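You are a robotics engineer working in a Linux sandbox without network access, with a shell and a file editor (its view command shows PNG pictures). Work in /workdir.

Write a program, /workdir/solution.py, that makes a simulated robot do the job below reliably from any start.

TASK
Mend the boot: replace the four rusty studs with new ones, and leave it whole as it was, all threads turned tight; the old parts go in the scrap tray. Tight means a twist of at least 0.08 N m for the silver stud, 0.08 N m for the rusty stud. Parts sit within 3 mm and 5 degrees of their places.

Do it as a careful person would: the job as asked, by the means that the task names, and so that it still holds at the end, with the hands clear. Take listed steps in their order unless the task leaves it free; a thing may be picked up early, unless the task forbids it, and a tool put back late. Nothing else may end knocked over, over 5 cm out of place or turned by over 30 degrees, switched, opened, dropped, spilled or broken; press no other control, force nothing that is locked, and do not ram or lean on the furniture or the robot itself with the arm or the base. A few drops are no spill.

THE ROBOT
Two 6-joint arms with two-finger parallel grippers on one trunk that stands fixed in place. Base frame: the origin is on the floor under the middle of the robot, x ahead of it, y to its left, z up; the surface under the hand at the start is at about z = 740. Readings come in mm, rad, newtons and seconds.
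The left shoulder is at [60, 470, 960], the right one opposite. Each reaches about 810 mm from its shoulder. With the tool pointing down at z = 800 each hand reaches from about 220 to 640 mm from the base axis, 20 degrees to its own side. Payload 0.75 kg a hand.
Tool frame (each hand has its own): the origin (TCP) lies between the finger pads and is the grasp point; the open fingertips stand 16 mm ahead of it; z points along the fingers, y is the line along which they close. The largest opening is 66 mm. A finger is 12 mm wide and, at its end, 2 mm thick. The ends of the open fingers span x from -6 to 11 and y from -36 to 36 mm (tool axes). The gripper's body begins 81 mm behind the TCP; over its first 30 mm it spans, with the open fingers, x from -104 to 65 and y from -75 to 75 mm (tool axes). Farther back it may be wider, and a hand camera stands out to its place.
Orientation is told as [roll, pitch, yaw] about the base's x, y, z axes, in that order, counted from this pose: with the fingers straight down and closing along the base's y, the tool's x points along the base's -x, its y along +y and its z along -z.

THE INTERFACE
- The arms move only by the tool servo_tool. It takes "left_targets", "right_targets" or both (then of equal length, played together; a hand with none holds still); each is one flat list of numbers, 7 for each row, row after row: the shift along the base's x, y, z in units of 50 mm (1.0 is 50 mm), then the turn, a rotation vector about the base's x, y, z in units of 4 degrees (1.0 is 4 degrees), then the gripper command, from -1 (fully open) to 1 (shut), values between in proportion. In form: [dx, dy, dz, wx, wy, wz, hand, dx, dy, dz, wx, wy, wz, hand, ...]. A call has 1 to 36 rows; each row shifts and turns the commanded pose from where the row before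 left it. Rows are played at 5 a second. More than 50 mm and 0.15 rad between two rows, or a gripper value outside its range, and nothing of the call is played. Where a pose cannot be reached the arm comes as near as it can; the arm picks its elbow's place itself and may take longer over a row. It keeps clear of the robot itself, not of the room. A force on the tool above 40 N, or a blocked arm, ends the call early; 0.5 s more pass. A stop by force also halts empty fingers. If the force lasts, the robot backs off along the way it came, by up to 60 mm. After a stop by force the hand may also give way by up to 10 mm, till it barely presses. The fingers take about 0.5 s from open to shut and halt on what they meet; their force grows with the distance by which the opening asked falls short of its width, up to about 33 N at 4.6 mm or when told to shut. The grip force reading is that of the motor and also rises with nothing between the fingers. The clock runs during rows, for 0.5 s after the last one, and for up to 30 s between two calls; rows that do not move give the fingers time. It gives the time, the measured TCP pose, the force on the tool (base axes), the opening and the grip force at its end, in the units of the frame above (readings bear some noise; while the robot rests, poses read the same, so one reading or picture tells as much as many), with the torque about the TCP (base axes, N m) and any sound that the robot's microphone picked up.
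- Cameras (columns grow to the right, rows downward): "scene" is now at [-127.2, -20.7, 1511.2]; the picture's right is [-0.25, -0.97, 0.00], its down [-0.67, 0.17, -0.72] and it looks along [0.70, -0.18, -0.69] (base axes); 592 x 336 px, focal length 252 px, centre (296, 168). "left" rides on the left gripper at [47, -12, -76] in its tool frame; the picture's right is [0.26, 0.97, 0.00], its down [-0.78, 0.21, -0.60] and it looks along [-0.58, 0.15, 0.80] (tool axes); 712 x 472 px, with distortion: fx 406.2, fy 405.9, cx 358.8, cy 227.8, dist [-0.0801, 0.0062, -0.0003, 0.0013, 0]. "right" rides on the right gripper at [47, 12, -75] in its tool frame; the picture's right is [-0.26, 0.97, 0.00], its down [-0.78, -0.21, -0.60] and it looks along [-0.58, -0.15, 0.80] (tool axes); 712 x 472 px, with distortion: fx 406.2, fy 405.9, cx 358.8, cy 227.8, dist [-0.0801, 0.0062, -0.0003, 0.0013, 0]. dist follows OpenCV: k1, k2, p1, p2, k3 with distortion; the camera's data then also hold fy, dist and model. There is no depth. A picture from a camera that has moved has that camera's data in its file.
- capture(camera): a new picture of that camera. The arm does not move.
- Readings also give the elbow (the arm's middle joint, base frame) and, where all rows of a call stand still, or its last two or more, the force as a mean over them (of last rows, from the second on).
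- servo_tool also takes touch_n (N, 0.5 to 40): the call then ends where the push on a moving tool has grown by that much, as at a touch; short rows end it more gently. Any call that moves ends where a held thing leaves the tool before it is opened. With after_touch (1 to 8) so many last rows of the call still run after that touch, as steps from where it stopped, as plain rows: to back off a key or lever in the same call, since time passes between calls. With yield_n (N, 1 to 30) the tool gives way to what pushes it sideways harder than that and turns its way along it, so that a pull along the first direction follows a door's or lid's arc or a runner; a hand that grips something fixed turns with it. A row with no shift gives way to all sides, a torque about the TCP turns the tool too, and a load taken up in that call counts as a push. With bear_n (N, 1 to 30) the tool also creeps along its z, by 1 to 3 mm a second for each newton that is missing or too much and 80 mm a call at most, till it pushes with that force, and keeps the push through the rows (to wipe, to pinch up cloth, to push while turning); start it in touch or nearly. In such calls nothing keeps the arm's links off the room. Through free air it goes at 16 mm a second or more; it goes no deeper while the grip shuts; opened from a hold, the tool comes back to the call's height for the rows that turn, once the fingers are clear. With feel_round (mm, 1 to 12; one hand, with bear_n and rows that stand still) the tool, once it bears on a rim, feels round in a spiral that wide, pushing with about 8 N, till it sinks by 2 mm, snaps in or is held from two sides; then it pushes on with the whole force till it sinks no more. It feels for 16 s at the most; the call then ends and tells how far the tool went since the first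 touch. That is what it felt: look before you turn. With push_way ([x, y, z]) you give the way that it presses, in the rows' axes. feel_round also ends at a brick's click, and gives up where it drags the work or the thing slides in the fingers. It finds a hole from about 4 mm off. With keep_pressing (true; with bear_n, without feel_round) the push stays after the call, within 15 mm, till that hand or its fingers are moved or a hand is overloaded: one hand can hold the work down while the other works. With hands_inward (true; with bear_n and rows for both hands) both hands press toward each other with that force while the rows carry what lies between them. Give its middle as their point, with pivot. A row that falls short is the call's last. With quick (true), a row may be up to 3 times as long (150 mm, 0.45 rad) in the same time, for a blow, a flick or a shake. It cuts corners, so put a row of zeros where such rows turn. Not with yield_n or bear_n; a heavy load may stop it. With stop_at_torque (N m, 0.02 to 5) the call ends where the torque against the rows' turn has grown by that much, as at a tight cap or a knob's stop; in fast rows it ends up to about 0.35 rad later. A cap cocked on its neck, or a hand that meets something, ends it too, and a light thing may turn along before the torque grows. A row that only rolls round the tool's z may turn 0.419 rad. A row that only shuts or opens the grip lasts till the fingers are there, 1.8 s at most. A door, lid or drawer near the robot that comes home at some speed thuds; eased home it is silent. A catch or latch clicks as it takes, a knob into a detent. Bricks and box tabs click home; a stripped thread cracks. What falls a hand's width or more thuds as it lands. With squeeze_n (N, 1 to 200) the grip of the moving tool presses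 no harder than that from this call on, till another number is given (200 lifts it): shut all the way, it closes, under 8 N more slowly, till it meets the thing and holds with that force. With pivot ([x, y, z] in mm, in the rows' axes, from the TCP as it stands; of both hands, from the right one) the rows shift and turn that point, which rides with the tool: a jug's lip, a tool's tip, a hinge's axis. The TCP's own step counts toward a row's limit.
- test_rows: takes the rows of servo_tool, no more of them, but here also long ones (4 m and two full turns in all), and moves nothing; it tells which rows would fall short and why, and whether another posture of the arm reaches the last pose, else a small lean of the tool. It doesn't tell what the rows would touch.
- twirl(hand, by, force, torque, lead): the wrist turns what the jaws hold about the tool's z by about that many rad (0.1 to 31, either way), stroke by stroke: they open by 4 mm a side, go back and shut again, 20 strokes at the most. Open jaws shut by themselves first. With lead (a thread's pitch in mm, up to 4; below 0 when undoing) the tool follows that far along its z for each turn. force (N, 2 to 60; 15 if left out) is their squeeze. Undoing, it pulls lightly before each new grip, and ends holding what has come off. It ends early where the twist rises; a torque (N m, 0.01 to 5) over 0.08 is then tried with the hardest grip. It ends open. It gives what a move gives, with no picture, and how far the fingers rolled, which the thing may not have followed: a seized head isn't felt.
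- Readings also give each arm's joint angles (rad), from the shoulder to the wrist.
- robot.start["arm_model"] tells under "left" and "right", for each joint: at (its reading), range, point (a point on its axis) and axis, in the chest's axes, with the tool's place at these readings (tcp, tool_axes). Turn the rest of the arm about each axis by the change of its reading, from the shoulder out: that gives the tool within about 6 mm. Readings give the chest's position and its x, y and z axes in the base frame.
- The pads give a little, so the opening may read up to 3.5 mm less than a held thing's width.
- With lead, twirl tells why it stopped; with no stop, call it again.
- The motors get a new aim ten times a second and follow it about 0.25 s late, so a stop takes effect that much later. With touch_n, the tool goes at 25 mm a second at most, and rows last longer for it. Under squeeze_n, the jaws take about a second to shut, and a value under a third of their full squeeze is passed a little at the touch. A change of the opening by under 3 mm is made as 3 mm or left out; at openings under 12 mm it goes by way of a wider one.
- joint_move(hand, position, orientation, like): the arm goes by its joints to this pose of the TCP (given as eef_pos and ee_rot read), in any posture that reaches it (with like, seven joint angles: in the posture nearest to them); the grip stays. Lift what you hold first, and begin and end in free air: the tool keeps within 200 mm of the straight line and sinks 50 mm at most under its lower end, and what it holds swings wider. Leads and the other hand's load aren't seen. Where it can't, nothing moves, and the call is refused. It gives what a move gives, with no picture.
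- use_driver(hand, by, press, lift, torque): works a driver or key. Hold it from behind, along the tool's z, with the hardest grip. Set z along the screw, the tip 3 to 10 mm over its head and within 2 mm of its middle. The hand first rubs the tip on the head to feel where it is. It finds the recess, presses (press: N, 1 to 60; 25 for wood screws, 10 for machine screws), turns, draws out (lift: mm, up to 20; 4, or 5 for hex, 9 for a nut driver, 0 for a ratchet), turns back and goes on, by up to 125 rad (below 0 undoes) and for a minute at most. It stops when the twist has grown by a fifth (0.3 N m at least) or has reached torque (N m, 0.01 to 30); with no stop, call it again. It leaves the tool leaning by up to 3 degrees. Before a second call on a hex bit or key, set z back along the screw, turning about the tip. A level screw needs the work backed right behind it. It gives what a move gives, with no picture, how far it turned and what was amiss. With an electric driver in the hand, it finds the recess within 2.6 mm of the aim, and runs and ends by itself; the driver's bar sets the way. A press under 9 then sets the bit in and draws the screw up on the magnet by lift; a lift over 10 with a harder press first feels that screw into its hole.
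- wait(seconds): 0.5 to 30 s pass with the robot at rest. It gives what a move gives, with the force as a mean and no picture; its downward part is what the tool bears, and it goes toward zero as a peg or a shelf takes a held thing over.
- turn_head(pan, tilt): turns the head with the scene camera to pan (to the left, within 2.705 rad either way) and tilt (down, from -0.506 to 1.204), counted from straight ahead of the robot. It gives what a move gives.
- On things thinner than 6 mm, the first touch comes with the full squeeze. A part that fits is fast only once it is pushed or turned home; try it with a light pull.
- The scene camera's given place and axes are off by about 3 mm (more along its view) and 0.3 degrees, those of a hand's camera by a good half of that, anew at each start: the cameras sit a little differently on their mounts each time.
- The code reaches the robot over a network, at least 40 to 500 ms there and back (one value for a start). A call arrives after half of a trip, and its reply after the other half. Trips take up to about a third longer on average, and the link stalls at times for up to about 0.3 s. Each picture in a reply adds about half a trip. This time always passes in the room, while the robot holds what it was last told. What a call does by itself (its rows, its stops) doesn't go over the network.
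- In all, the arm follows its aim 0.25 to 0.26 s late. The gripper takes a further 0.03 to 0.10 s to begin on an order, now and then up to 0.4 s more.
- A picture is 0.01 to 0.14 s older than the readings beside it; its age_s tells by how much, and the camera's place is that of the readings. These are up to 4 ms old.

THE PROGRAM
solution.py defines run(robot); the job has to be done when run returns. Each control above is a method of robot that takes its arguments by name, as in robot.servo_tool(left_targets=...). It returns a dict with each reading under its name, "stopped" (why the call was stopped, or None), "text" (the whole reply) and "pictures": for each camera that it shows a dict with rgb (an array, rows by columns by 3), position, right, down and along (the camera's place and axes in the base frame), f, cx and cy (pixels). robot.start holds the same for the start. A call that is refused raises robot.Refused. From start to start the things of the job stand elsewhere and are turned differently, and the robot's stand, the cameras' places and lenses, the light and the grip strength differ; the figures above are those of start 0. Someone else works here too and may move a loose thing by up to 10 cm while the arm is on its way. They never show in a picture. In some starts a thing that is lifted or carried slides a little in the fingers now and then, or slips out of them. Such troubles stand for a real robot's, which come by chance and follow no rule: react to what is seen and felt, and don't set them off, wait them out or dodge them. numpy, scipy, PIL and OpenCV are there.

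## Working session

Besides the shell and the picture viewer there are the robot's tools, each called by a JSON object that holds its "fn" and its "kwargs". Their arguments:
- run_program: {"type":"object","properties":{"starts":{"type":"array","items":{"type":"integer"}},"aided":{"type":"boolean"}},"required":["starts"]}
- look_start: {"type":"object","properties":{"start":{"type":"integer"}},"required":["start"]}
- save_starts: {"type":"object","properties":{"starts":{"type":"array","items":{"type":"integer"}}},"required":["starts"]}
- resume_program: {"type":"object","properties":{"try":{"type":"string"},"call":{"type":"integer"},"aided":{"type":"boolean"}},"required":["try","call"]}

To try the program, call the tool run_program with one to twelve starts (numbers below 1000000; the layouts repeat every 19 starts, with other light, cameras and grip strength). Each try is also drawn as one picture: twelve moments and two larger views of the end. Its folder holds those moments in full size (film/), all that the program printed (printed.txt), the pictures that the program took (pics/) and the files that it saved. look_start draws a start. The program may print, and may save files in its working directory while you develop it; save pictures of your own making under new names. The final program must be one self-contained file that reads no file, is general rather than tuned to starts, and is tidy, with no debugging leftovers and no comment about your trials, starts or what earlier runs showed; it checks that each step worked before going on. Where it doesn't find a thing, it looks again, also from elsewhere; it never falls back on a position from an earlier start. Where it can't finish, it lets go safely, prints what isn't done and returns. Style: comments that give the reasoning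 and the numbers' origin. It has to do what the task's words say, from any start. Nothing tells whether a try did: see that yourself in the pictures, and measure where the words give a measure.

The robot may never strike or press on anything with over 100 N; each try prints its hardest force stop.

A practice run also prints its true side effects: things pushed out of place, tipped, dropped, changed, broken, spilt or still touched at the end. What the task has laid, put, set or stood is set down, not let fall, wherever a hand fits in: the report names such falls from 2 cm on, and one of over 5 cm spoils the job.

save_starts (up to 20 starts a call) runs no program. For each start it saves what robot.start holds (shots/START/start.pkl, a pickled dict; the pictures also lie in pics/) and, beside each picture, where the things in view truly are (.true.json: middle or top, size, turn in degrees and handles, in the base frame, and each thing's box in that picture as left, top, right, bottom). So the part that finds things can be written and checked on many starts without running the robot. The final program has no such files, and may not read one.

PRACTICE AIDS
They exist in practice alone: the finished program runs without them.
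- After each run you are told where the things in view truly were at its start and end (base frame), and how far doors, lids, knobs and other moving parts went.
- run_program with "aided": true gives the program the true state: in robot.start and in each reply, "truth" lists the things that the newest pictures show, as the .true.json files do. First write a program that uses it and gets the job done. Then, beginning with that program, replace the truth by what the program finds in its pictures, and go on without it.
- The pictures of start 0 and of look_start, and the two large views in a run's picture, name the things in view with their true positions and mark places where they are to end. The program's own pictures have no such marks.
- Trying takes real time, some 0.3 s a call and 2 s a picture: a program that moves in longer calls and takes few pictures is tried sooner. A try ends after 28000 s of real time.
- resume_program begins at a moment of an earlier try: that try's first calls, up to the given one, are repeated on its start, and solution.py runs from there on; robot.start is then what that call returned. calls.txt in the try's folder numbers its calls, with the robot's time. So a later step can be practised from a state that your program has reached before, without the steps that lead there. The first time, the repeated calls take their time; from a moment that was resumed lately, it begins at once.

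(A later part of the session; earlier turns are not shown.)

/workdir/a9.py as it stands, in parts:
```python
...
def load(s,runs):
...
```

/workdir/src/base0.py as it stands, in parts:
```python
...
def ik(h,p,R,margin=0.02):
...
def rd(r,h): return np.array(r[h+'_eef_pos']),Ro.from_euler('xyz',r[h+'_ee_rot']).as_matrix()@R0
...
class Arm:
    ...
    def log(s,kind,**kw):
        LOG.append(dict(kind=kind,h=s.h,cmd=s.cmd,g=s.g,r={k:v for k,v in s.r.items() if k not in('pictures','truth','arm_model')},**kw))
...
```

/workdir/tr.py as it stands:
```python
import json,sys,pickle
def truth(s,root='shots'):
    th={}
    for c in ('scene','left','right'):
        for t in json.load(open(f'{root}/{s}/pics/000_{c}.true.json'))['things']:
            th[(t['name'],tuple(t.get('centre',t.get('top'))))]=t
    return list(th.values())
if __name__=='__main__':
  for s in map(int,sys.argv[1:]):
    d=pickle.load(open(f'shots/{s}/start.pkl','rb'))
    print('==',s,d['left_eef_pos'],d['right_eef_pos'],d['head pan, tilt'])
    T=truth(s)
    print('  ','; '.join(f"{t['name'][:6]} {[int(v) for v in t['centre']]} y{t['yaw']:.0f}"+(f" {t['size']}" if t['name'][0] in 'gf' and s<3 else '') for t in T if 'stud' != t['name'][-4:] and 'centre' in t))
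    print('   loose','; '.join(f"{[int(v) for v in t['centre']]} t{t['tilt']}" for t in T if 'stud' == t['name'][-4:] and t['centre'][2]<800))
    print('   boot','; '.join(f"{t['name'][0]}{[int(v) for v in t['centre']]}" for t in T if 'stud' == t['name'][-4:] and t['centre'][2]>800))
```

View /workdir/v/a.png

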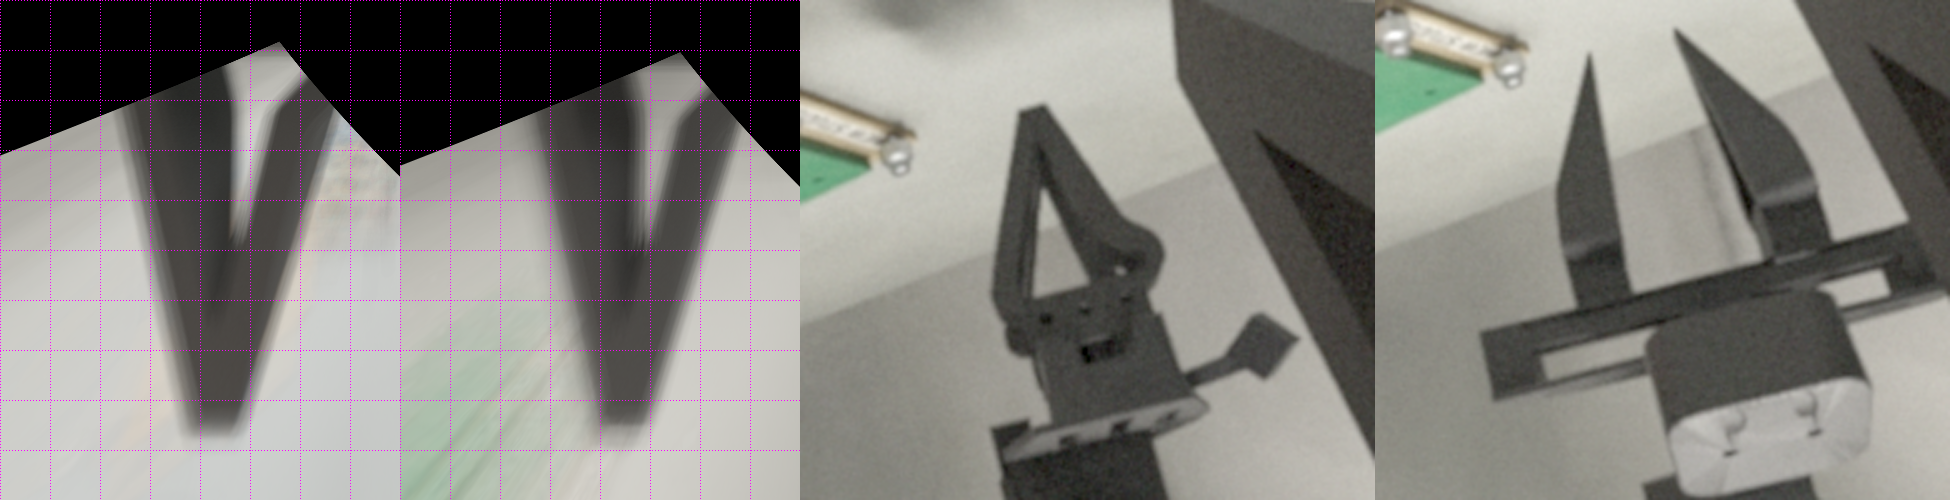

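```bash
cd /workdir
cat > a11.py <<'E'
from a2 import *
np.set_printoptions(precision=1)
ALL=[]
for run in('009_start2','009_start8','009_start1','008_start2','007_start6'):
  for h in('left','right'):
    L=[e for e in pickle.load(open(f'runs/{run}/log.pkl','rb')) if e['h']==h]
    if not L: continue
    Dd=[]
    for i,e in enumerate(L):
        if e['kind']!='cap' or L[i-1]['kind']=='cap': continue
        qc=ik(h,*e['cmd'],margin=-.1);q=ik(h,*rd(e['r'],h),margin=-.1)
        if q is not None and qc is not None: Dd.append((qc,q))
    qc,q=map(np.array,zip(*Dd));dq=np.diff(qc,axis=0,prepend=qc[:1]);out=[]
    G={1:np.sin(q[:,1]+.2)*.5+.4*np.sin(q[:,1]+q[:,2])+.1*np.sin(q[:,1]+q[:,2]+q[:,4]),2:np.sin(q[:,1]+q[:,2])*.75+.25*np.sin(q[:,1]+q[:,2]+q[:,4])}
    for j in range(6):
        m=(abs(dq[:,j])>.04)&(q[:,2]>.65);g=G.get(j,1+0*q[:,0]);X=np.c_[g,g*np.sign(dq[:,j])][m];y=(q-qc)[m,j]*1e3
        c=np.linalg.lstsq(X,y,rcond=None)[0];out.append(f'{c} sd{np.std(y-X@c):.1f}')
    print(run,h,*out)
E
python3 a11.py
```

```text
009_start2 left [-0.4 -0.2] sd2.3 [ 26.6 -18.9] sd5.7 [10.9 -4.8] sd9.8 [ 1.  -3.7] sd2.5 [ 0.8 -1.3] sd6.6 [-1.  -3.6] sd3.4
009_start8 left [-0.6  0.6] sd1.9 [ 26.7 -20.7] sd4.8 [ 15.9 -11.1] sd8.9 [-2.  -3.1] sd2.2 [-2.3 -2.7] sd4.5 [ 0.8 -2.1] sd3.2
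009_start1 left [-1.3 -0.1] sd1.7 [ 28.8 -18. ] sd5.1 [ 7.8 -5.6] sd13.0 [ 2.7 -3.9] sd2.9 [ 1.3 -1.6] sd6.9 [-0.8 -3.8] sd4.5
008_start2 left [-0.7 -2.5] sd1.2 [ 26.3 -20.4] sd2.5 [14.6 -9.7] sd4.7 [-0.4 -2.5] sd3.0 [-0.7 -4.8] sd4.5 [ 0.1 -1.8] sd4.2
007_start6 left [-0.7 -1.3] sd1.3 [ 27.5 -22. ] sd3.1 [ 15.2 -15.3] sd5.2 [ 1.1 -4.4] sd3.0 [-2.6 -6.7] sd4.9 [ 0.2 -5.1] sd2.9
007_start6 right [-2.4 -2.3] sd4.1 [ 25.1 -23.6] sd2.9 [ 13.2 -14.6] sd5.2 [ 0.5 -5.7] sd3.9 [-0.4 -6.8] sd5.3 [-1.9 -5.9] sd6.1
```

```bash
cd /workdir; ls; cat src/base0.py; cat src/guard.py
```

```text
a1.py
a10.py
a11.py
a2.py
a3.py
a4.py
a5.py
a6.py
a7.py
a8.py
a9.py
cal1.pkl
cal2.pkl
cal8.pkl
holes.pkl
kin0.py
mont.py
pics
plot.py
runs
shots
solution.py
src
start0
tr.py
v
import numpy as np, time, pickle, cv2
from scipy.spatial.transform import Rotation as Ro
R0=np.diag([-1.,1,-1])
def Rz(a): c,s=np.cos(a),np.sin(a); return np.array([[c,-s,0],[s,c,0],[0,0,1.]])
def Ry(a): c,s=np.cos(a),np.sin(a); return np.array([[c,0,s],[0,1.,0],[-s,0,c]])
def Rx(a): c,s=np.cos(a),np.sin(a); return np.array([[1.,0,0],[0,c,-s],[0,s,c]])
def rexp(w): return cv2.Rodrigues(np.asarray(w,float))[0]
def rlog(R): return Ro.from_matrix(R).as_rotvec()
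def unit(v): v=np.asarray(v,float); return v/np.linalg.norm(v)
MIR={'left':-1,'right':1}
LO=np.array([-3.05,-1.815,0.035,-3.054,-1.83,-3.054]);HI=np.array([3.05,1.2217,3.1,3.054,2.199,3.054])
UP=np.hypot(60,300);OFF=np.arctan2(60,300)
def fk(h,q):
    m=MIR[h]
    p=np.array([60,-470.*m,960]);R=Rz(m*q[0])@Ry(q[1]);p=p+R@[60,0,300]
    R=R@Ry(q[2]);p=p+R@[0,0,300]
    R=R@Rz(m*q[3])@Ry(q[4])@Rz(m*q[5])
    return p+R@[0,0,199.7],R
def ik(h,p,R,margin=0.02):
    m=MIR[h];w=p-R[:,2]*199.7-[60,-470.*m,960]
    d=np.linalg.norm(w);c=(d*d-UP*UP-9e4)/(2*UP*300)
    if abs(c)>0.9995: return None
    e=np.arccos(c);a=np.arctan2(w[1],w[0])
    u=np.arctan2(np.hypot(w[0],w[1]),w[2])-np.arctan2(300*np.sin(e),UP+300*c)
    W=(Rz(a)@Ry(u+e)).T@R
    q=np.array([m*a,u-OFF,e+OFF,m*np.arctan2(W[1,2],W[0,2]),np.arccos(np.clip(W[2,2],-1,1)),m*np.arctan2(W[2,1],-W[2,0])])
    return q if np.all(q>LO+margin) and np.all(q<HI-margin) else None
def rd(r,h): return np.array(r[h+'_eef_pos']),Ro.from_euler('xyz',r[h+'_ee_rot']).as_matrix()@R0
def tool(az,tilt,roll=0):
    "z leans by tilt toward azimuth az; roll 0 has the camera on the side away from az"
    return Rz(az)@Ry(-tilt)@R0@Rz(roll)
LOG=[]
class Arm:
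    def __init__(s,robot,h):
        s.rb=robot;s.h=h;s.r=robot.start;s.g=-1;s.cmd=rd(s.r,h)
    def log(s,kind,**kw):
        LOG.append(dict(kind=kind,h=s.h,cmd=s.cmd,g=s.g,r={k:v for k,v in s.r.items() if k not in('pictures','truth','arm_model')},**kw))
    @property
    def q(s): return np.delete(s.r[s.h+'_joint angles'],2)
    @property
    def pose(s): return rd(s.r,s.h)
    def show(s,t=''):
        r=s.r;h=s.h;p,R=s.pose
        print(t,r['time_s'],p,'lag',(p-s.cmd[0]).round(1),np.degrees(rlog(R@s.cmd[1].T)).round(1),'F',r[h+'_wrist_force'],r[h+'_wrist_torque'],'gap',r[h+'_finger_gap'],r[h+'_grip_force'],r['stopped'] or '',r.get('sound',''))
    def jm(s,p,R):
        s.r=s.rb.joint_move(hand=s.h,position=[float(v) for v in p],orientation=[float(v) for v in Ro.from_matrix(R@R0).as_euler('xyz')],like=[float(v) for v in np.insert(ik(s.h,p,R),2,0)])
        s.cmd=(np.array(p,float),R);s.log('jm')
    def play(s,poses,g=None,**kw):
        if g is not None and np.isscalar(g): s.g=g;g=None
        for i in range(0,len(poses),36):
            rows=[]
            for j,(p,R) in enumerate(poses[i:i+36]):
                if g is not None: s.g=g[i+j]
                rows+=list((p-s.cmd[0])/50)+list(np.degrees(rlog(R@s.cmd[1].T))/4)+[s.g];s.cmd=(np.array(p,float),R)
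            s.r=s.rb.servo_tool(**{s.h+'_targets':[float(v) for v in rows]},**kw);s.log('servo',kw=kw)
            if s.r['stopped']: break
        return s.r
    def line(s,p,R=None,v=25,w=0.12,hold=0,**kw):
        p0,Ra=s.cmd;R=Ra if R is None else R;p=np.array(p,float);a=rlog(R@Ra.T)
        n=int(max(1,np.ceil(np.linalg.norm(p-p0)/v),np.ceil(np.linalg.norm(a)/w)))
        return s.play([(p0+(p-p0)*t,rexp(a*t)@Ra) for t in np.linspace(0,1,n+1)[1:]]+[(p,R)]*hold,**kw)
    def joints(s,q,v=35,**kw):
        q0=ik(s.h,*s.cmd,margin=-.01);n=1
        for _ in range(100):
            P=[fk(s.h,q0+(q-q0)*t) for t in np.linspace(0,1,n+1)]
            if all(np.linalg.norm(a[0]-b[0])<v and np.linalg.norm(rlog(a[1]@b[1].T))<0.14 for a,b in zip(P,P[1:])): break
            n+=1
        return s.play(P[1:],**kw)
    def go(s,p,R,**kw): return s.joints(ik(s.h,np.array(p,float),R),**kw)
    def cap(s,cam=None):
        cam=cam or s.h
        s.r=s.rb.capture(camera=cam) if False else s.r
        r=s.rb.capture(camera=cam);pic=r['pictures'][cam]
        s.log('cap',pic={k:v for k,v in pic.items() if k!='rgb'},cam=cam,truth=r.get('truth'),keys=list(r));return pic
def save(): pickle.dump(LOG,open('log.pkl','wb'))
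def things(r,name):
    t=r['truth'];t=t['things'] if isinstance(t,dict) else t
    return [x for x in t if x['name']==name]

_run=run
def run(robot):
    import signal,threading,os,sys,traceback,time
    limit=int(globals().get('LIMIT',600))
    def boom(*a): raise KeyboardInterrupt('watchdog')
    t=threading.Timer(limit+30,lambda:(sys.stdout.flush(),os._exit(3)));t.daemon=True;t.start()
    try: signal.signal(signal.SIGALRM,boom);signal.alarm(limit)
    except Exception as e: print('no alarm',e)
    t0=time.time();out=sys.stdout;sys.stdout=open('out.txt','w',buffering=1)
    try: _run(robot)
    except BaseException: traceback.print_exc(file=sys.stdout);print(traceback.format_exc()[-500:],file=out)
    finally:
        try: signal.alarm(0)
        except Exception: pass
        t.cancel();save();sys.stdout=out;print('real s',round(time.time()-t0),'cpu',round(time.process_time()))
```

```bash
cd /workdir; cat src/vis0.py; cat tr.py; cat mont.py; cat a2.py; cat a9.py; ls runs; nproc; free -g
```

```text
class Shape:
    N=96
    def __init__(self,profile,faint=()):
        prof=np.array(profile,float);self.profile=prof
        self.points,self.tangents,self.length=[],[],[]
        for theta in np.radians(np.arange(0,181,3.)):
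            eye=np.array([np.sin(theta),0,np.cos(theta)]);P,T=[],[]
            for k,(r,h) in enumerate(prof):
                a=np.linspace(0,2*np.pi,int(12*r),endpoint=False)
                P.append(np.c_[r*np.cos(a),r*np.sin(a),0*a+h]);T.append(np.c_[-np.sin(a),np.cos(a),0*a]*r*a[1]*(.5 if k in faint else 1))
            for (r0,h0),(r1,h1) in zip(prof,prof[1:]):
                c=(r1-r0)*eye[2]/((h1-h0)*eye[0]+1e-9)
                if abs(c)<1 and h1>h0:
                    for s in(-1,1):
                        d=np.array([c,s*np.sqrt(1-c*c),0]);a,b=d*r0+[0,0,h0],d*r1+[0,0,h1]
                        t=(np.arange(12)[:,None]+.5)/12;P.append(a+t*(b-a));T.append(0*t+(b-a)/12)
            P,T=np.concatenate(P),np.concatenate(T)
            ray=P[:,None]+np.arange(.5,24,.75)[:,None]*eye
            hid=(np.hypot(ray[...,0],ray[...,1])<np.interp(ray[...,2],prof[:,1]+np.linspace(.01,-.01,len(prof))*0+np.arange(len(prof))*1e-6,prof[:,0],0,0)-.03).any(1)
            w=np.cumsum(np.linalg.norm(np.cross(T,eye),axis=1)*~hid)
            i=np.searchsorted(w,(np.arange(self.N)+.5)/self.N*w[-1])
            self.points.append(P[i]);self.tangents.append(T[i]/np.linalg.norm(T[i],axis=1)[:,None]);self.length.append(w[-1])
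        self.points,self.tangents,self.length=(np.array(v,np.float32) for v in(self.points,self.tangents,self.length))

def project(P,c,Rc,f=(406.2,405.9),cc=(358.8,227.8),D=(-0.0801,0.0062,-0.0003,0.0013)):
    v=(np.asarray(P,float)-c)@Rc;z=np.maximum(v[...,2],1);x,y=v[...,0]/z,v[...,1]/z;r=np.minimum(x*x+y*y,4);k=1+D[0]*r+D[1]*r*r
    return np.stack([(x*k+2*D[2]*x*y+D[3]*(r+2*x*x))*f[0]+cc[0],(y*k+D[2]*(r+2*y*y)+2*D[3]*x*y)*f[1]+cc[1]],-1)

class Patch:
    S=4;H=22
    def __init__(s,rgb,free,c,Rc,at,eps=.012):
        s.c=c;z=unit(at-c);x=unit(np.cross(Rc[:,1],z));s.R=np.c_[x,np.cross(z,x),z];s.d=np.linalg.norm(at-c);s.m=s.S*s.H
        g=(np.arange(2*s.m+1)-s.m)/s.S;X,Y=np.meshgrid(g,g)
        uv=project(at+X[...,None]*s.R[:,0]+Y[...,None]*s.R[:,1],c,Rc).astype(np.float32)
        s.rgb=cv2.remap(rgb,uv,None,cv2.INTER_CUBIC,borderMode=cv2.BORDER_REPLICATE)
        s.free=cv2.remap(free,uv,None,cv2.INTER_NEAREST).astype(np.float32)
        L=np.log(s.rgb.astype(np.float32)+25);px=s.d/406*s.S;s.F=[]
        B=cv2.GaussianBlur(L,(0,0),max(.7*px,.9))
        gx,gy=(cv2.Scharr(B,-1,*o,scale=px/32) for o in((1,0),(0,1)))
        E=(gx*gx+gy*gy).mean(2);F=np.dstack([(gx*gx-gy*gy).mean(2),(2*gx*gy).mean(2)])
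        F=F/(np.sqrt(E+eps**2)*np.sqrt(cv2.GaussianBlur(E,(0,0),2.0*max(px,1.3))+eps**2))[...,None]*s.free[...,None]
        s.F=[F,cv2.GaussianBlur(F,(0,0),.55*s.S)]
    def edges(s,shape,P,A):
        P=((P-s.c)@s.R).astype(np.float32);A=(A@s.R).astype(np.float32)
        eye=-P/np.linalg.norm(P,axis=1)[:,None];c=np.clip((eye*A).sum(1),-1,1);i=np.rint(np.degrees(np.arccos(c))/3).astype(int)
        y=np.cross(A,eye)+np.float32(1e-7);y/=np.linalg.norm(y,axis=1)[:,None];M=np.stack([np.cross(y,A),y,A],1)
        X=shape.points[i]@M+P[:,None];T=shape.tangents[i]@M
        u=X[...,:2]/X[...,2:];t=T[...,:2]-u*T[...,2:]
        return u*np.float32(s.d*s.S)+np.float32(s.m),t,shape.length[i]
    def score(s,shape,P,A,level=0):
        u,t,L=s.edges(shape,P,A);F=cv2.remap(s.F[level],u,None,cv2.INTER_LINEAR);tx,ty=t[...,0],t[...,1]
        return ((F[...,0]*(ty*ty-tx*tx)-F[...,1]*2*tx*ty)/(tx*tx+ty*ty+1e-6)).mean(1)*np.sqrt(L/110)
    def draw(s,shape,p,a):
        im=s.rgb.copy();im[s.free==0]//=2
        for u in s.edges(shape,p[None],a[None])[0][0]:
            x,y=np.rint(u).astype(int)
            if 0<=x<len(im) and 0<=y<len(im): im[y,x]=(0,255,0)
        return im

def climb(score,x,spread,rounds=7,n=150,seed=0):
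    rng=np.random.default_rng(seed);x=np.array(x,float);C=np.diag(np.square(spread))
    for _ in range(rounds):
        X=x+rng.standard_normal((n,len(x)))@np.linalg.cholesky(C+1e-12*np.eye(len(x))).T
        best=X[np.argsort(-score(X))[:n//8]];d=best-x;C=.25*C+.75*d.T@d/len(d);x=best.mean(0)
    return x,score(x[None])[0]
def axis_of(t,az): return np.stack([np.sin(t)*np.cos(az),np.sin(t)*np.sin(az),np.cos(t)+0*az],-1)
def refine(patches,shape,p,a,sp=.7,sa=.08,level=0,**kw):
    e1=unit(np.cross(a,[.3,.5,.7]));e2=np.cross(a,e1)
    def pa(X):
        A=a+X[:,3:4]*e1+X[:,4:5]*e2;return p+X[:,:3],A/np.linalg.norm(A,axis=1)[:,None]
    x,sc=climb(lambda X:np.mean([q.score(shape,*pa(X),level) for q in patches],0),np.zeros(5),[sp]*3+[sa]*2,**kw)
    P,A=pa(x[None]);return P[0],A[0],sc
import json,sys,pickle
def truth(s,root='shots'):
    th={}
    for c in ('scene','left','right'):
        for t in json.load(open(f'{root}/{s}/pics/000_{c}.true.json'))['things']:
            th[(t['name'],tuple(t.get('centre',t.get('top'))))]=t
    return list(th.values())
if __name__=='__main__':
  for s in map(int,sys.argv[1:]):
    d=pickle.load(open(f'shots/{s}/start.pkl','rb'))
    print('==',s,d['left_eef_pos'],d['right_eef_pos'],d['head pan, tilt'])
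    T=truth(s)
    print('  ','; '.join(f"{t['name'][:6]} {[int(v) for v in t['centre']]} y{t['yaw']:.0f}"+(f" {t['size']}" if t['name'][0] in 'gf' and s<3 else '') for t in T if 'stud' != t['name'][-4:] and 'centre' in t))
    print('   loose','; '.join(f"{[int(v) for v in t['centre']]} t{t['tilt']}" for t in T if 'stud' == t['name'][-4:] and t['centre'][2]<800))
    print('   boot','; '.join(f"{t['name'][0]}{[int(v) for v in t['centre']]}" for t in T if 'stud' == t['name'][-4:] and t['centre'][2]>800))
import sys,cv2,numpy as np,os
def mont(ims,fn='v/a.png',cols=3,scale=1,labels=None):
    ims=[cv2.imread(i) if isinstance(i,str) else i for i in ims]
    ims=[cv2.resize(i,None,fx=scale,fy=scale,interpolation=cv2.INTER_AREA if scale<1 else cv2.INTER_CUBIC) for i in ims]
    H=max(i.shape[0] for i in ims);W=max(i.shape[1] for i in ims);cols=min(cols,len(ims))
    o=np.zeros((H*((len(ims)+cols-1)//cols),W*cols,3),np.uint8)
    for k,i in enumerate(ims):
        y,x=(k//cols)*H,(k%cols)*W;o[y:y+i.shape[0],x:x+i.shape[1]]=i
        if labels: cv2.putText(o,str(labels[k]),(x+3,y+13),0,.45,(0,255,255),1,cv2.LINE_AA)
    cv2.imwrite(fn,o)
if __name__=='__main__':
    mont(sys.argv[3:],cols=int(sys.argv[1]),scale=float(sys.argv[2]),labels=[os.path.basename(f)[:-4] for f in sys.argv[3:]])
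exec(open('src/base0.py').read());from plot import plots;from mont import mont
import glob,json,itertools
from scipy.optimize import least_squares
from scipy import ndimage as ni
from tr import truth
np.set_printoptions(precision=2,suppress=True,linewidth=150)
K=np.array([[406.2,0,358.8],[0,405.9,227.8],[0,0,1]]);D=np.array([-0.0801,0.0062,-0.0003,0.0013,0])
def proj(P,c,Rc): return cv2.projectPoints((np.asarray(P,float)-c)@Rc,np.zeros(3),np.zeros(3),K,D)[0][:,0]
def caps(run):
    L=[e for e in pickle.load(open(f'runs/{run}/log.pkl','rb')) if e['kind']=='cap']
    F=[f for f in sorted(glob.glob(f'runs/{run}/pics/*.png'),key=lambda f:int(f.split('/')[-1].split('_')[0])) if '/000_' not in f]
    for e,f in zip(L,F):
        e['file']=f;c=e['pic'];e['c']=c['position'];Rc=np.array([c['right'],c['down'],c['along']]).T;e['Rc']=Ro.from_matrix(Rc).as_matrix()
    return L
def holes(im):
    f=cv2.GaussianBlur(im.astype(np.float32),(0,0),.7);b,g,r=f[...,0],f[...,1],f[...,2]
    gr=(g>1.35*r+6)&(g>1.1*b)
    bg=cv2.medianBlur(im[...,1],41).astype(np.float32)
    dark=(g<.55*bg);lab,n=ni.label(dark);out=[]
    for i,sl in enumerate(ni.find_objects(lab)):
        if sl[0].stop-sl[0].start>30 or sl[1].stop-sl[1].start>30: continue
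        m=lab==i+1
        if m.sum()<4: continue
        m2=ni.binary_dilation(m,iterations=2);ring=ni.binary_dilation(m,iterations=5)&~m2
        if gr[ring].mean()<.97: continue
        b0=np.median(g[ring]);w=np.clip((b0*.9-g)/(b0*.6),0,1)*m2
        y,x=ni.center_of_mass(w);out.append((x,y))
    return np.array(out)
if __name__=='__main__':
  data=[]
  for s in(2,8,6):
    B=[t for t in truth(s) if t['name'].startswith('green')][0]
    for e in caps(f'007_start{s}'):
        if e['h']!='left': continue
        H=holes(cv2.imread(e['file']))
        if len(H)!=4: continue
        u=cv2.undistortPoints(H[:,None],K,D)[:,0];d=np.c_[u,np.ones(4)]@e['Rc'].T
        P=e['c']+d*((758-e['c'][2])/d[:,2:]);l=(P-B['centre'])@Rz(np.radians(B['yaw']));m=l.mean(0)
        o=np.argsort(np.arctan2(l[:,1]-m[1],l[:,0]-m[0]));e['H']=H[o];e['s']=s;e['B']=B;data.append(e)
  pickle.dump(data,open('holes.pkl','wb'));print(len(data))
  def hp(e,a,b): return np.array([[-a,32-b,9],[a,32-b,9],[a,32,9],[-a,32,9]])@Rz(np.radians(e['B']['yaw'])).T+e['B']['centre']
  for b in(50,52,54,56):
    r=[least_squares(lambda x:(proj(hp(e,27,b),e['c']+x[:3],rexp(x[3:])@e['Rc'])-e['H']).ravel(),np.zeros(6)) for e in data]
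    print(b,np.median([x.cost for x in r]))
    if b==54: rr=r
  ims=[]
  for e,x in list(zip(data,rr)):
    p,R=rd(e['r'],'left');x=x.x;pt=e['c']+x[:3]+rexp(x[3:])@(p-e['c'])
    if len(ims)<3:
        g=np.stack(np.meshgrid(np.arange(-80,80,1/3),np.arange(-80,80,1/3)),-1).reshape(-1,2);z=(9,9,-1)[len(ims)]
        uv=proj(np.c_[g,np.full(len(g),z)]@Rz(np.radians(e['B']['yaw'])).T+e['B']['centre'],e['c']+x[:3],rexp(x[3:])@e['Rc']).reshape(480,480,2).astype(np.float32)
        im=cv2.remap(cv2.imread(e['file']),uv,None,cv2.INTER_CUBIC);im[::30,::3]=(255,0,255);im[::3,::30]=(255,0,255);ims.append(im)
    q=np.delete(e['r']['left_joint angles'],2);A=Rz(-q[0])
    print(e['s'],q,'dp',(pt-p)@A,'rot',np.degrees(x[3:])@A)
  mont(ims)
from a2 import *
import sys
cp=np.array([47.28,-12,-74.65]);cR=rexp([-0.5435,-0.4185,1.2645])
def load(s,runs):
  B=[t for t in truth(s) if t['name'].startswith('green')][0];E=[]
  HP=np.array([[-27,-22,9],[27,-22,9],[27,32,9],[-27,32,9]])@Rz(np.radians(B['yaw'])).T+B['centre']
  for run in runs:
   for e in caps(run):
    if e['h']!='left': continue
    H=holes(cv2.imread(e['file']))
    if len(H)!=4: continue
    u=cv2.undistortPoints(H[:,None],K,D)[:,0];d=np.c_[u,np.ones(4)]@e['Rc'].T
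    P=e['c']+d*((758-e['c'][2])/d[:,2:]);l=(P-B['centre'])@Rz(np.radians(B['yaw']));m=l.mean(0)
    e['H']=H[np.argsort(np.arctan2(l[:,1]-m[1],l[:,0]-m[0]))];e['HP']=HP
    R=e['Rc']@cR.T;e['p']=e['c']-R@cp;e['R']=R;e['q']=ik('left',e['p'],R,-.1)
    if e['q'] is None: continue
    x=least_squares(lambda x:(proj(HP,e['p']+x[:3]+rexp(x[3:])@R@cp,rexp(x[3:])@e['Rc'])-e['H']).ravel(),np.zeros(6)).x;e['err']=x;E.append(e)
  return E
if __name__=='__main__':
 for s in (2,8,1):
  E=load(s,[r.split('/')[1] for r in sorted(glob.glob(f'runs/00[79]_start{s}'))]);pickle.dump(E,open(f'cal{s}.pkl','wb'))
  sg=np.array([.1]*6+[2]*3+[.004]*3+[20]*3)
  def res(y):
    x=y*sg;o=[]
    for e in E:
        p,R=fk('left',e['q']+x[:6]);p=p+x[12:]
        o.append((proj(e['HP'],p+R@(cp+x[6:9]),R@rexp(x[9:12])@cR)-e['H']).ravel())
    return np.r_[np.concatenate(o),y*.7]
  r=least_squares(res,np.zeros(15));r=least_squares(res,r.x,loss='cauchy');x=r.x*sg;print(s,np.degrees(x[:6]),x[6:9],x[12:]);f=r.fun[:-15].reshape(-1,4,2).mean(1)
  print(' n',len(E),'median px',np.median(np.linalg.norm(f,axis=1)))
  for e,d in sorted(zip(E,f),key=lambda k:k[0]['q'][2]):
    if np.linalg.norm(d)>2 or (s==2 and e['q'][2]<.8): print(e['file'][-12:-9],e['q'],d.round(1),e['p'].round(),e['err'][:3].round(1),np.degrees(e['err'][3:]).round(1))
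003_start2
005_start2
005_start6
005_start8
006_start2
007_start2
007_start6
007_start8
008_start2
009_start1
009_start2
009_start8
010_start0
2
               total        used        free      shared  buff/cache   available
Mem:               3           0           3           0           0           3
Swap:              0           0           0
```

View /workdir/start0/pics/000_scene.png

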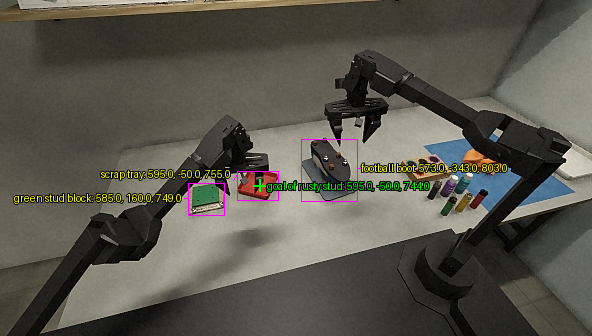

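```bash
cd /workdir; python tr.py $(seq 0 18); ls runs/007_start2/pics | tr '\n' ' '
```

```text
== 0 [352.2, 4.3, 1005.8] [356.6, -297.7, 1111.4] [-0.255, 0.759]
   footba [573, -343, 803] y-172 [257.0, 150.0, 127.0]; scrap  [595, -50, 755] y-31; green  [585, 160, 749] y-90 [130.0, 140.0, 18.0]
   loose [702, 125, 750] t121; [522, 102, 758] t0; [696, 189, 750] t180
   boot s[551, -318, 871]; s[511, -381, 871]; r[658, -308, 871]; r[664, -353, 871]; r[559, -373, 871]; r[503, -323, 871]
== 1 [285.4, 38.6, 1044.8] [284.2, -210.4, 1118.3] [-0.368, 0.628]
   footba [505, -266, 803] y-174 [257.0, 150.0, 127.0]; scrap  [527, -72, 755] y17; green  [535, 160, 749] y-90 [130.0, 140.0, 18.0]
   loose [502, 97, 758] t0; [651, 152, 749] t90
   boot s[484, -240, 871]; s[443, -302, 871]; r[591, -233, 871]; r[597, -279, 871]; r[491, -296, 871]; r[436, -245, 871]
== 2 [344.6, 73.0, 1007.0] [356.8, -301.5, 1099.5] [-0.26, 0.726]
   footba [493, -245, 803] y-151 [257.0, 150.0, 127.0]; scrap  [532, -24, 755] y-81; green  [535, 160, 749] y-90 [130.0, 140.0, 18.0]
   loose [469, 101, 758] t0; [456, 149, 751] t172; [647, 200, 750] t121; [523, 66, 750] t121
   boot s[463, -230, 871]; s[448, -303, 871]; r[560, -182, 871]; r[582, -223, 871]; r[490, -279, 871]; r[420, -252, 871]
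== 3 [335.1, 109.7, 1006.2] [332.6, -116.1, 1007.3] [0.045, 0.681]
   footba [484, -104, 803] y-146; scrap  [605, 117, 755] y-97; green  [616, 315, 749] y-83
   loose [601, 198, 749] t90; [509, 220, 749] t90
   boot s[454, -91, 871]; s[445, -165, 871]; r[546, -36, 871]; r[571, -74, 871]; r[485, -138, 871]; r[413, -117, 871]
== 4 [287.5, 16.1, 1061.2] [392.5, -314.6, 1073.0] [0.04, 0.885]
   footba [525, -294, 803] y-177
   loose [610, 272, 750] t121; [505, 185, 750] t180; [520, 135, 758] t0; [688, 137, 749] t90
   boot s[506, -268, 871]; s[461, -327, 871]; r[613, -266, 871]; r[616, -312, 871]; r[509, -323, 871]; r[457, -269, 871]
== 5 [287.0, 26.6, 1039.5] [352.5, -280.7, 1086.0] [-0.344, 0.911]
   footba [466, -225, 803] y-133; scrap  [538, 40, 755] y-174
   loose [488, 160, 749] t90; [621, 268, 757] t42; [567, 136, 749] t39; [664, 160, 749] t39
   boot s[433, -219, 871]; s[441, -294, 871]; r[474, -258, 871]; r[399, -254, 871]
== 6 [344.9, 71.4, 1006.8] [286.4, -207.6, 1128.7] [-0.126, 0.852]
   footba [494, -272, 803] y-143; scrap  [517, -6, 755] y-90; green  [528, 157, 749] y-95
   loose [521, 72, 749] t90; [413, 175, 749] t90; [558, 127, 762] t0
   boot s[463, -260, 871]; s[458, -335, 871]; r[552, -201, 871]; r[579, -237, 871]; r[496, -305, 871]; r[423, -289, 871]
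== 7 [281.4, 61.4, 1049.0] [297.3, -191.0, 1122.7] [-0.003, 0.714]
   footba [527, -189, 803] y142; scrap  [531, 87, 755] y76
   loose [650, 302, 758] t0; [473, 199, 750] t121; [685, 225, 750] t180
   boot s[530, -156, 871]; s[457, -171, 871]; r[612, -225, 871]; r[584, -261, 871]; r[496, -200, 871]; r[492, -125, 871]
== 8 [285.5, 39.9, 1069.2] [330.8, -320.3, 1052.4] [-0.028, 0.787]
   footba [474, -282, 803] y180; green  [535, 110, 749] y-90; scrap  [571, -71, 755] y114
   loose [659, 64, 749] t90; [662, 165, 749] t90; [571, 29, 750] t180; [409, 112, 749] t39
   boot s[457, -254, 871]; s[408, -310, 871]; r[564, -259, 871]; r[563, -305, 871]; r[456, -310, 871]; r[408, -252, 871]
== 9 [287.8, 12.1, 1069.6] [363.2, -297.6, 1087.3] [-0.159, 0.97]
   footba [560, -325, 803] y-109; scrap  [543, -59, 755] y149; green  [535, 160, 749] y-90
   loose [530, 220, 757] t39; [647, 208, 750] t121; [480, 135, 758] t0
   boot s[528, -332, 871]; s[565, -397, 871]; r[568, -233, 871]; r[612, -248, 871]; r[581, -351, 871]; r[511, -378, 871]
== 10 [387.1, 624.8, 995.6] [286.3, -207.1, 1109.7] [-0.351, 0.929]
   footba [355, -230, 803] y173
   loose 
   boot s[341, -200, 871]; s[286, -251, 871]; r[447, -218, 871]; r[441, -263, 871]; r[334, -256, 871]; r[293, -194, 871]
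== 11 [286.5, -25.4, 1005.6] [312.3, -363.6, 1049.7] [-0.335, 0.97]
   footba [533, -334, 803] y-170; green  [535, 110, 749] y-90; scrap  [564, -134, 755] y-60
   loose [511, -11, 749] t39; [569, 48, 758] t0; [636, 167, 750] t180
   boot s[511, -310, 871]; s[473, -374, 871]; r[617, -297, 871]; r[625, -342, 871]; r[520, -365, 871]; r[463, -317, 871]
== 12 [396.3, 603.3, 995.9] [305.2, -285.1, 1110.7] [-0.023, 0.778]
   footba [486, -314, 803] y-171
   loose 
   boot s[464, -289, 871]; s[425, -352, 871]; r[571, -278, 871]; r[577, -323, 871]; r[472, -344, 871]; r[416, -295, 871]
== 13 [283.4, 52.4, 1070.8] [293.3, -197.7, 1133.9] [-0.251, 0.841]
   footba [454, -190, 803] y-164; green  [532, 217, 749] y-85
   loose [465, 233, 758] t0; [648, 249, 749] t90; [566, 193, 762] t0
   boot s[429, -168, 871]; s[398, -236, 871]; r[533, -143, 871]; r[546, -187, 871]; r[444, -222, 871]; r[382, -181, 871]
== 14 [341.5, 87.3, 1006.9] [276.7, -220.2, 1136.6] [0.131, 0.651]
   footba [562, -241, 803] y123; scrap  [518, -6, 755] y-89; green  [537, 209, 749] y-96
   loose [658, 231, 750] t121; [496, 100, 749] t90; [479, 255, 758] t0; [624, 200, 750] t180
   boot s[575, -211, 871]; s[501, -202, 871]; r[630, -303, 871]; r[592, -328, 871]; r[528, -242, 871]; r[549, -170, 871]
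== 15 [342.2, 82.5, 1006.6] [262.8, -772.3, 1070.5] [-0.147, 0.976]
   footba [588, -245, 803] y168; scrap  [470, 15, 755] y-62; green  [539, 211, 749] y-81
   loose [442, 226, 749] t90; [632, 264, 750] t121; [507, 103, 750] t180; [544, 275, 758] t0
   boot 
== 16 [286.0, 34.2, 1037.7] [262.5, -771.1, 1025.7] [0.065, 0.93]
   footba [600, -252, 803] y-152; scrap  [571, 16, 755] y-94; green  [527, 212, 749] y-91
   loose [455, 105, 750] t121; [515, 103, 750] t121
   boot s[571, -235, 871]
== 17 [347.6, 55.1, 1006.3] [325.3, -261.8, 1108.6] [0.07, 0.714]
   footba [580, -276, 803] y-161; green  [541, 149, 749] y-89; scrap  [595, -38, 755] y-26
   loose [586, 214, 758] t0; [542, 224, 750] t0; [583, 87, 758] t0; [485, 174, 758] t0
   boot s[554, -255, 871]; s[526, -324, 871]; r[657, -225, 871]; r[672, -269, 871]; r[572, -308, 871]; r[508, -269, 871]
== 18 [287.4, 23.8, 1050.8] [316.0, -274.3, 1125.8] [0.065, 0.794]
   footba [593, -303, 803] y136; scrap  [512, -52, 755] y-58; green  [535, 160, 749] y-90
   loose [615, 142, 749] t39; [413, 198, 749] t90; [510, 271, 750] t121; [642, 246, 750] t121
   boot s[600, -271, 871]; s[525, -278, 871]; r[673, -349, 871]; r[642, -382, 871]; r[561, -311, 871]; r[565, -236, 871]
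000_left.json 000_left.png 000_right.json 000_right.png 000_scene.json 000_scene.png 003_left.json 003_left.png 006_left.json 006_left.png 008_left.json 008_left.png 018_left.json 018_left.png 021_left.json 021_left.png 023_left.json 023_left.png 026_left.json 026_left.png 028_left.json 028_left.png 030_left.json 030_left.png 033_left.json 033_left.png 043_left.json 043_left.png 045_left.json 045_left.png 048_left.json 048_left.png 050_left.json 050_left.png 053_left.json 053_left.png 056_left.json 056_left.png 059_left.json 059_left.png 069_left.json 069_left.png 071_left.json 071_left.png 074_left.json 074_left.png 076_left.json 076_left.png 078_left.json 078_left.png 081_left.json 081_left.png 086_right.json 086_right.png 088_right.json 088_right.png 090_right.json 090_right.png 101_right.json 101_right.png 103_right.json 103_right.png 106_right.json 106_right.png 108_right.json 108_right.png 110_right.json 110_right.png 113_right.json 113_right.png 115_right.json 115_right.png 125_right.json 125_right.png 128_right.json 128_right.png 130_right.json 130_right.png 133_right.json 133_right.png 135_right.json 135_right.png 137_right.json 137_right.png 140_right.json 140_right.png 149_right.json 149_right.png 152_right.json 152_right.png 154_right.json 154_right.png 156_right.json 156_right.png 158_right.json 158_right.png 161_right.json 161_right.png 
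```

```bash
cd /workdir; python mont.py 3 0.75 runs/007_start2/pics/{086,106,125,137}_right.png runs/007_start8/pics/{000,101}_right.png 2>&1 | tail -1; ls runs/007_start8/pics | grep right.png| tr '\n' ' '; cat src/e2.py | head -60; cat shots/2/pics/000_right.true.json | head -c 1500
```

```text
000_right.png 085_right.png 087_right.png 089_right.png 100_right.png 102_right.png 105_right.png 107_right.png 109_right.png 112_right.png 114_right.png 124_right.png 126_right.png 129_right.png 131_right.png 134_right.png 136_right.png 138_right.png 148_right.png 151_right.png 153_right.png 155_right.png 157_right.png 160_right.png def run(robot):
    h='left';A=Arm(robot,h);c=np.array(things(robot.start,'green stud block')[0]['centre'])+[5,0,9]
    cp=np.array([47.3,-12,-74.6]);cz=np.array([-.58,.15,.8])
    A.jm(A.pose[0],R0);az=np.arctan2(c[1]-470,c[0]-60)
    def pose(tilt,side,roll,d=190):
        R=Rz(az)@Rx(side)@Ry(-tilt)@R0@Rz(roll);return c-R@(cp+cz*d),R
    def slow(p,R):
        q=ik(h,p,R)
        if q is None: return False
        q0=ik(h,*A.cmd,margin=-.01);n=int(np.abs(q-q0).max()/.07)+3
        A.play([fk(h,q0+(q-q0)*t*t*(3-2*t)) for t in np.linspace(0,1,n+1)[1:]]+[(p,R)]*2);return True
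    def cap(t): A.cap();LOG[-1]['tag']=t
    p,R=pose(0,0,0,215);slow(p,R);cap('slow')
    for nm,d in(('in',[-60,0,0]),('out',[60,0,0]),('l',[0,60,0]),('r',[0,-60,0])):
        slow(p+Rz(az)@d,R);A.line(p,v=31);cap('fast from '+nm);cap('again');A.r=robot.wait(seconds=1);cap('wait')
    for roll in(0,-1.4,1.):
        for tilt,side in((.3,0),(.1,0),(0,0),(-.1,0),(-.2,0),(-.35,0),(-.5,0),(-.2,0),(0,0),(0,.3),(0,0),(0,-.3),(0,0)):
            p,R=pose(tilt,side,roll,240 if tilt>.2 else 215)
            if p[2]>815 and slow(p,R): cap(f'{tilt} {side} {roll}')
{"time_s": 0.0, "things": [{"name": "football boot", "centre": [493.0, -245.0, 803.0], "size": [257.0, 150.0, 127.0], "yaw": -151.0, "tilt": 0, "foot_top_z": [740.0, 867.0], "box": [324, -38, 553, 235]}, {"name": "silver stud", "centre": [469.0, 101.0, 758.0], "size": [18.0, 18.0, 20.0], "yaw": -170.0, "tilt": 0, "foot_top_z": [748.0, 768.0]}, {"name": "silver stud", "centre": [456.0, 149.0, 751.0], "size": [18.0, 18.0, 20.0], "yaw": 76.0, "tilt": 172, "foot_top_z": [739.0, 763.0]}, {"name": "silver stud", "centre": [463.0, -230.0, 871.0], "size": [18.0, 18.0, 20.0], "yaw": -151.0, "tilt": 0, "foot_top_z": [861.0, 881.0], "box": [474, 106, 491, 132]}, {"name": "silver stud", "centre": [647.0, 200.0, 750.0], "size": [18.0, 18.0, 20.0], "yaw": 123.0, "tilt": 121, "foot_top_z": [733.0, 766.0]}, {"name": "silver stud", "centre": [523.0, 66.0, 750.0], "size": [18.0, 18.0, 20.0], "yaw": -95.0, "tilt": 121, "foot_top_z": [733.0, 766.0], "box": [731, 60, 738, 77]}, {"name": "silver stud", "centre": [448.0, -303.0, 871.0], "size": [18.0, 18.0, 20.0], "yaw": -151.0, "tilt": 0, "foot_top_z": [861.0, 881.0], "box": [380, 108, 404, 134]}, {"name": "rusty stud", "centre": [560.0, -182.0, 871.0], "size": [18.0, 18.0, 20.0], "yaw": -151.0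, "tilt": 0, "foot_top_z": [861.0, 881.0]}, {"name": "rusty stud", "centre": [582.0, -223.0, 871.0], "size": [18.0, 18.0, 20.0], "yaw": -151.0, "tilt": 0, "foot_top_z": [861.0, 881.0], "box": [490, 219, 512, 239]}, {"name": "rusty stud", "centre": [490.0, -2
```

```bash
cd /workdir; python mont.py 2 1 runs/007_start2/pics/{086,125}_right.png runs/007_start8/pics/{000,102}_right.png 2>&1 | tail -1
```

```text
(no output)
```

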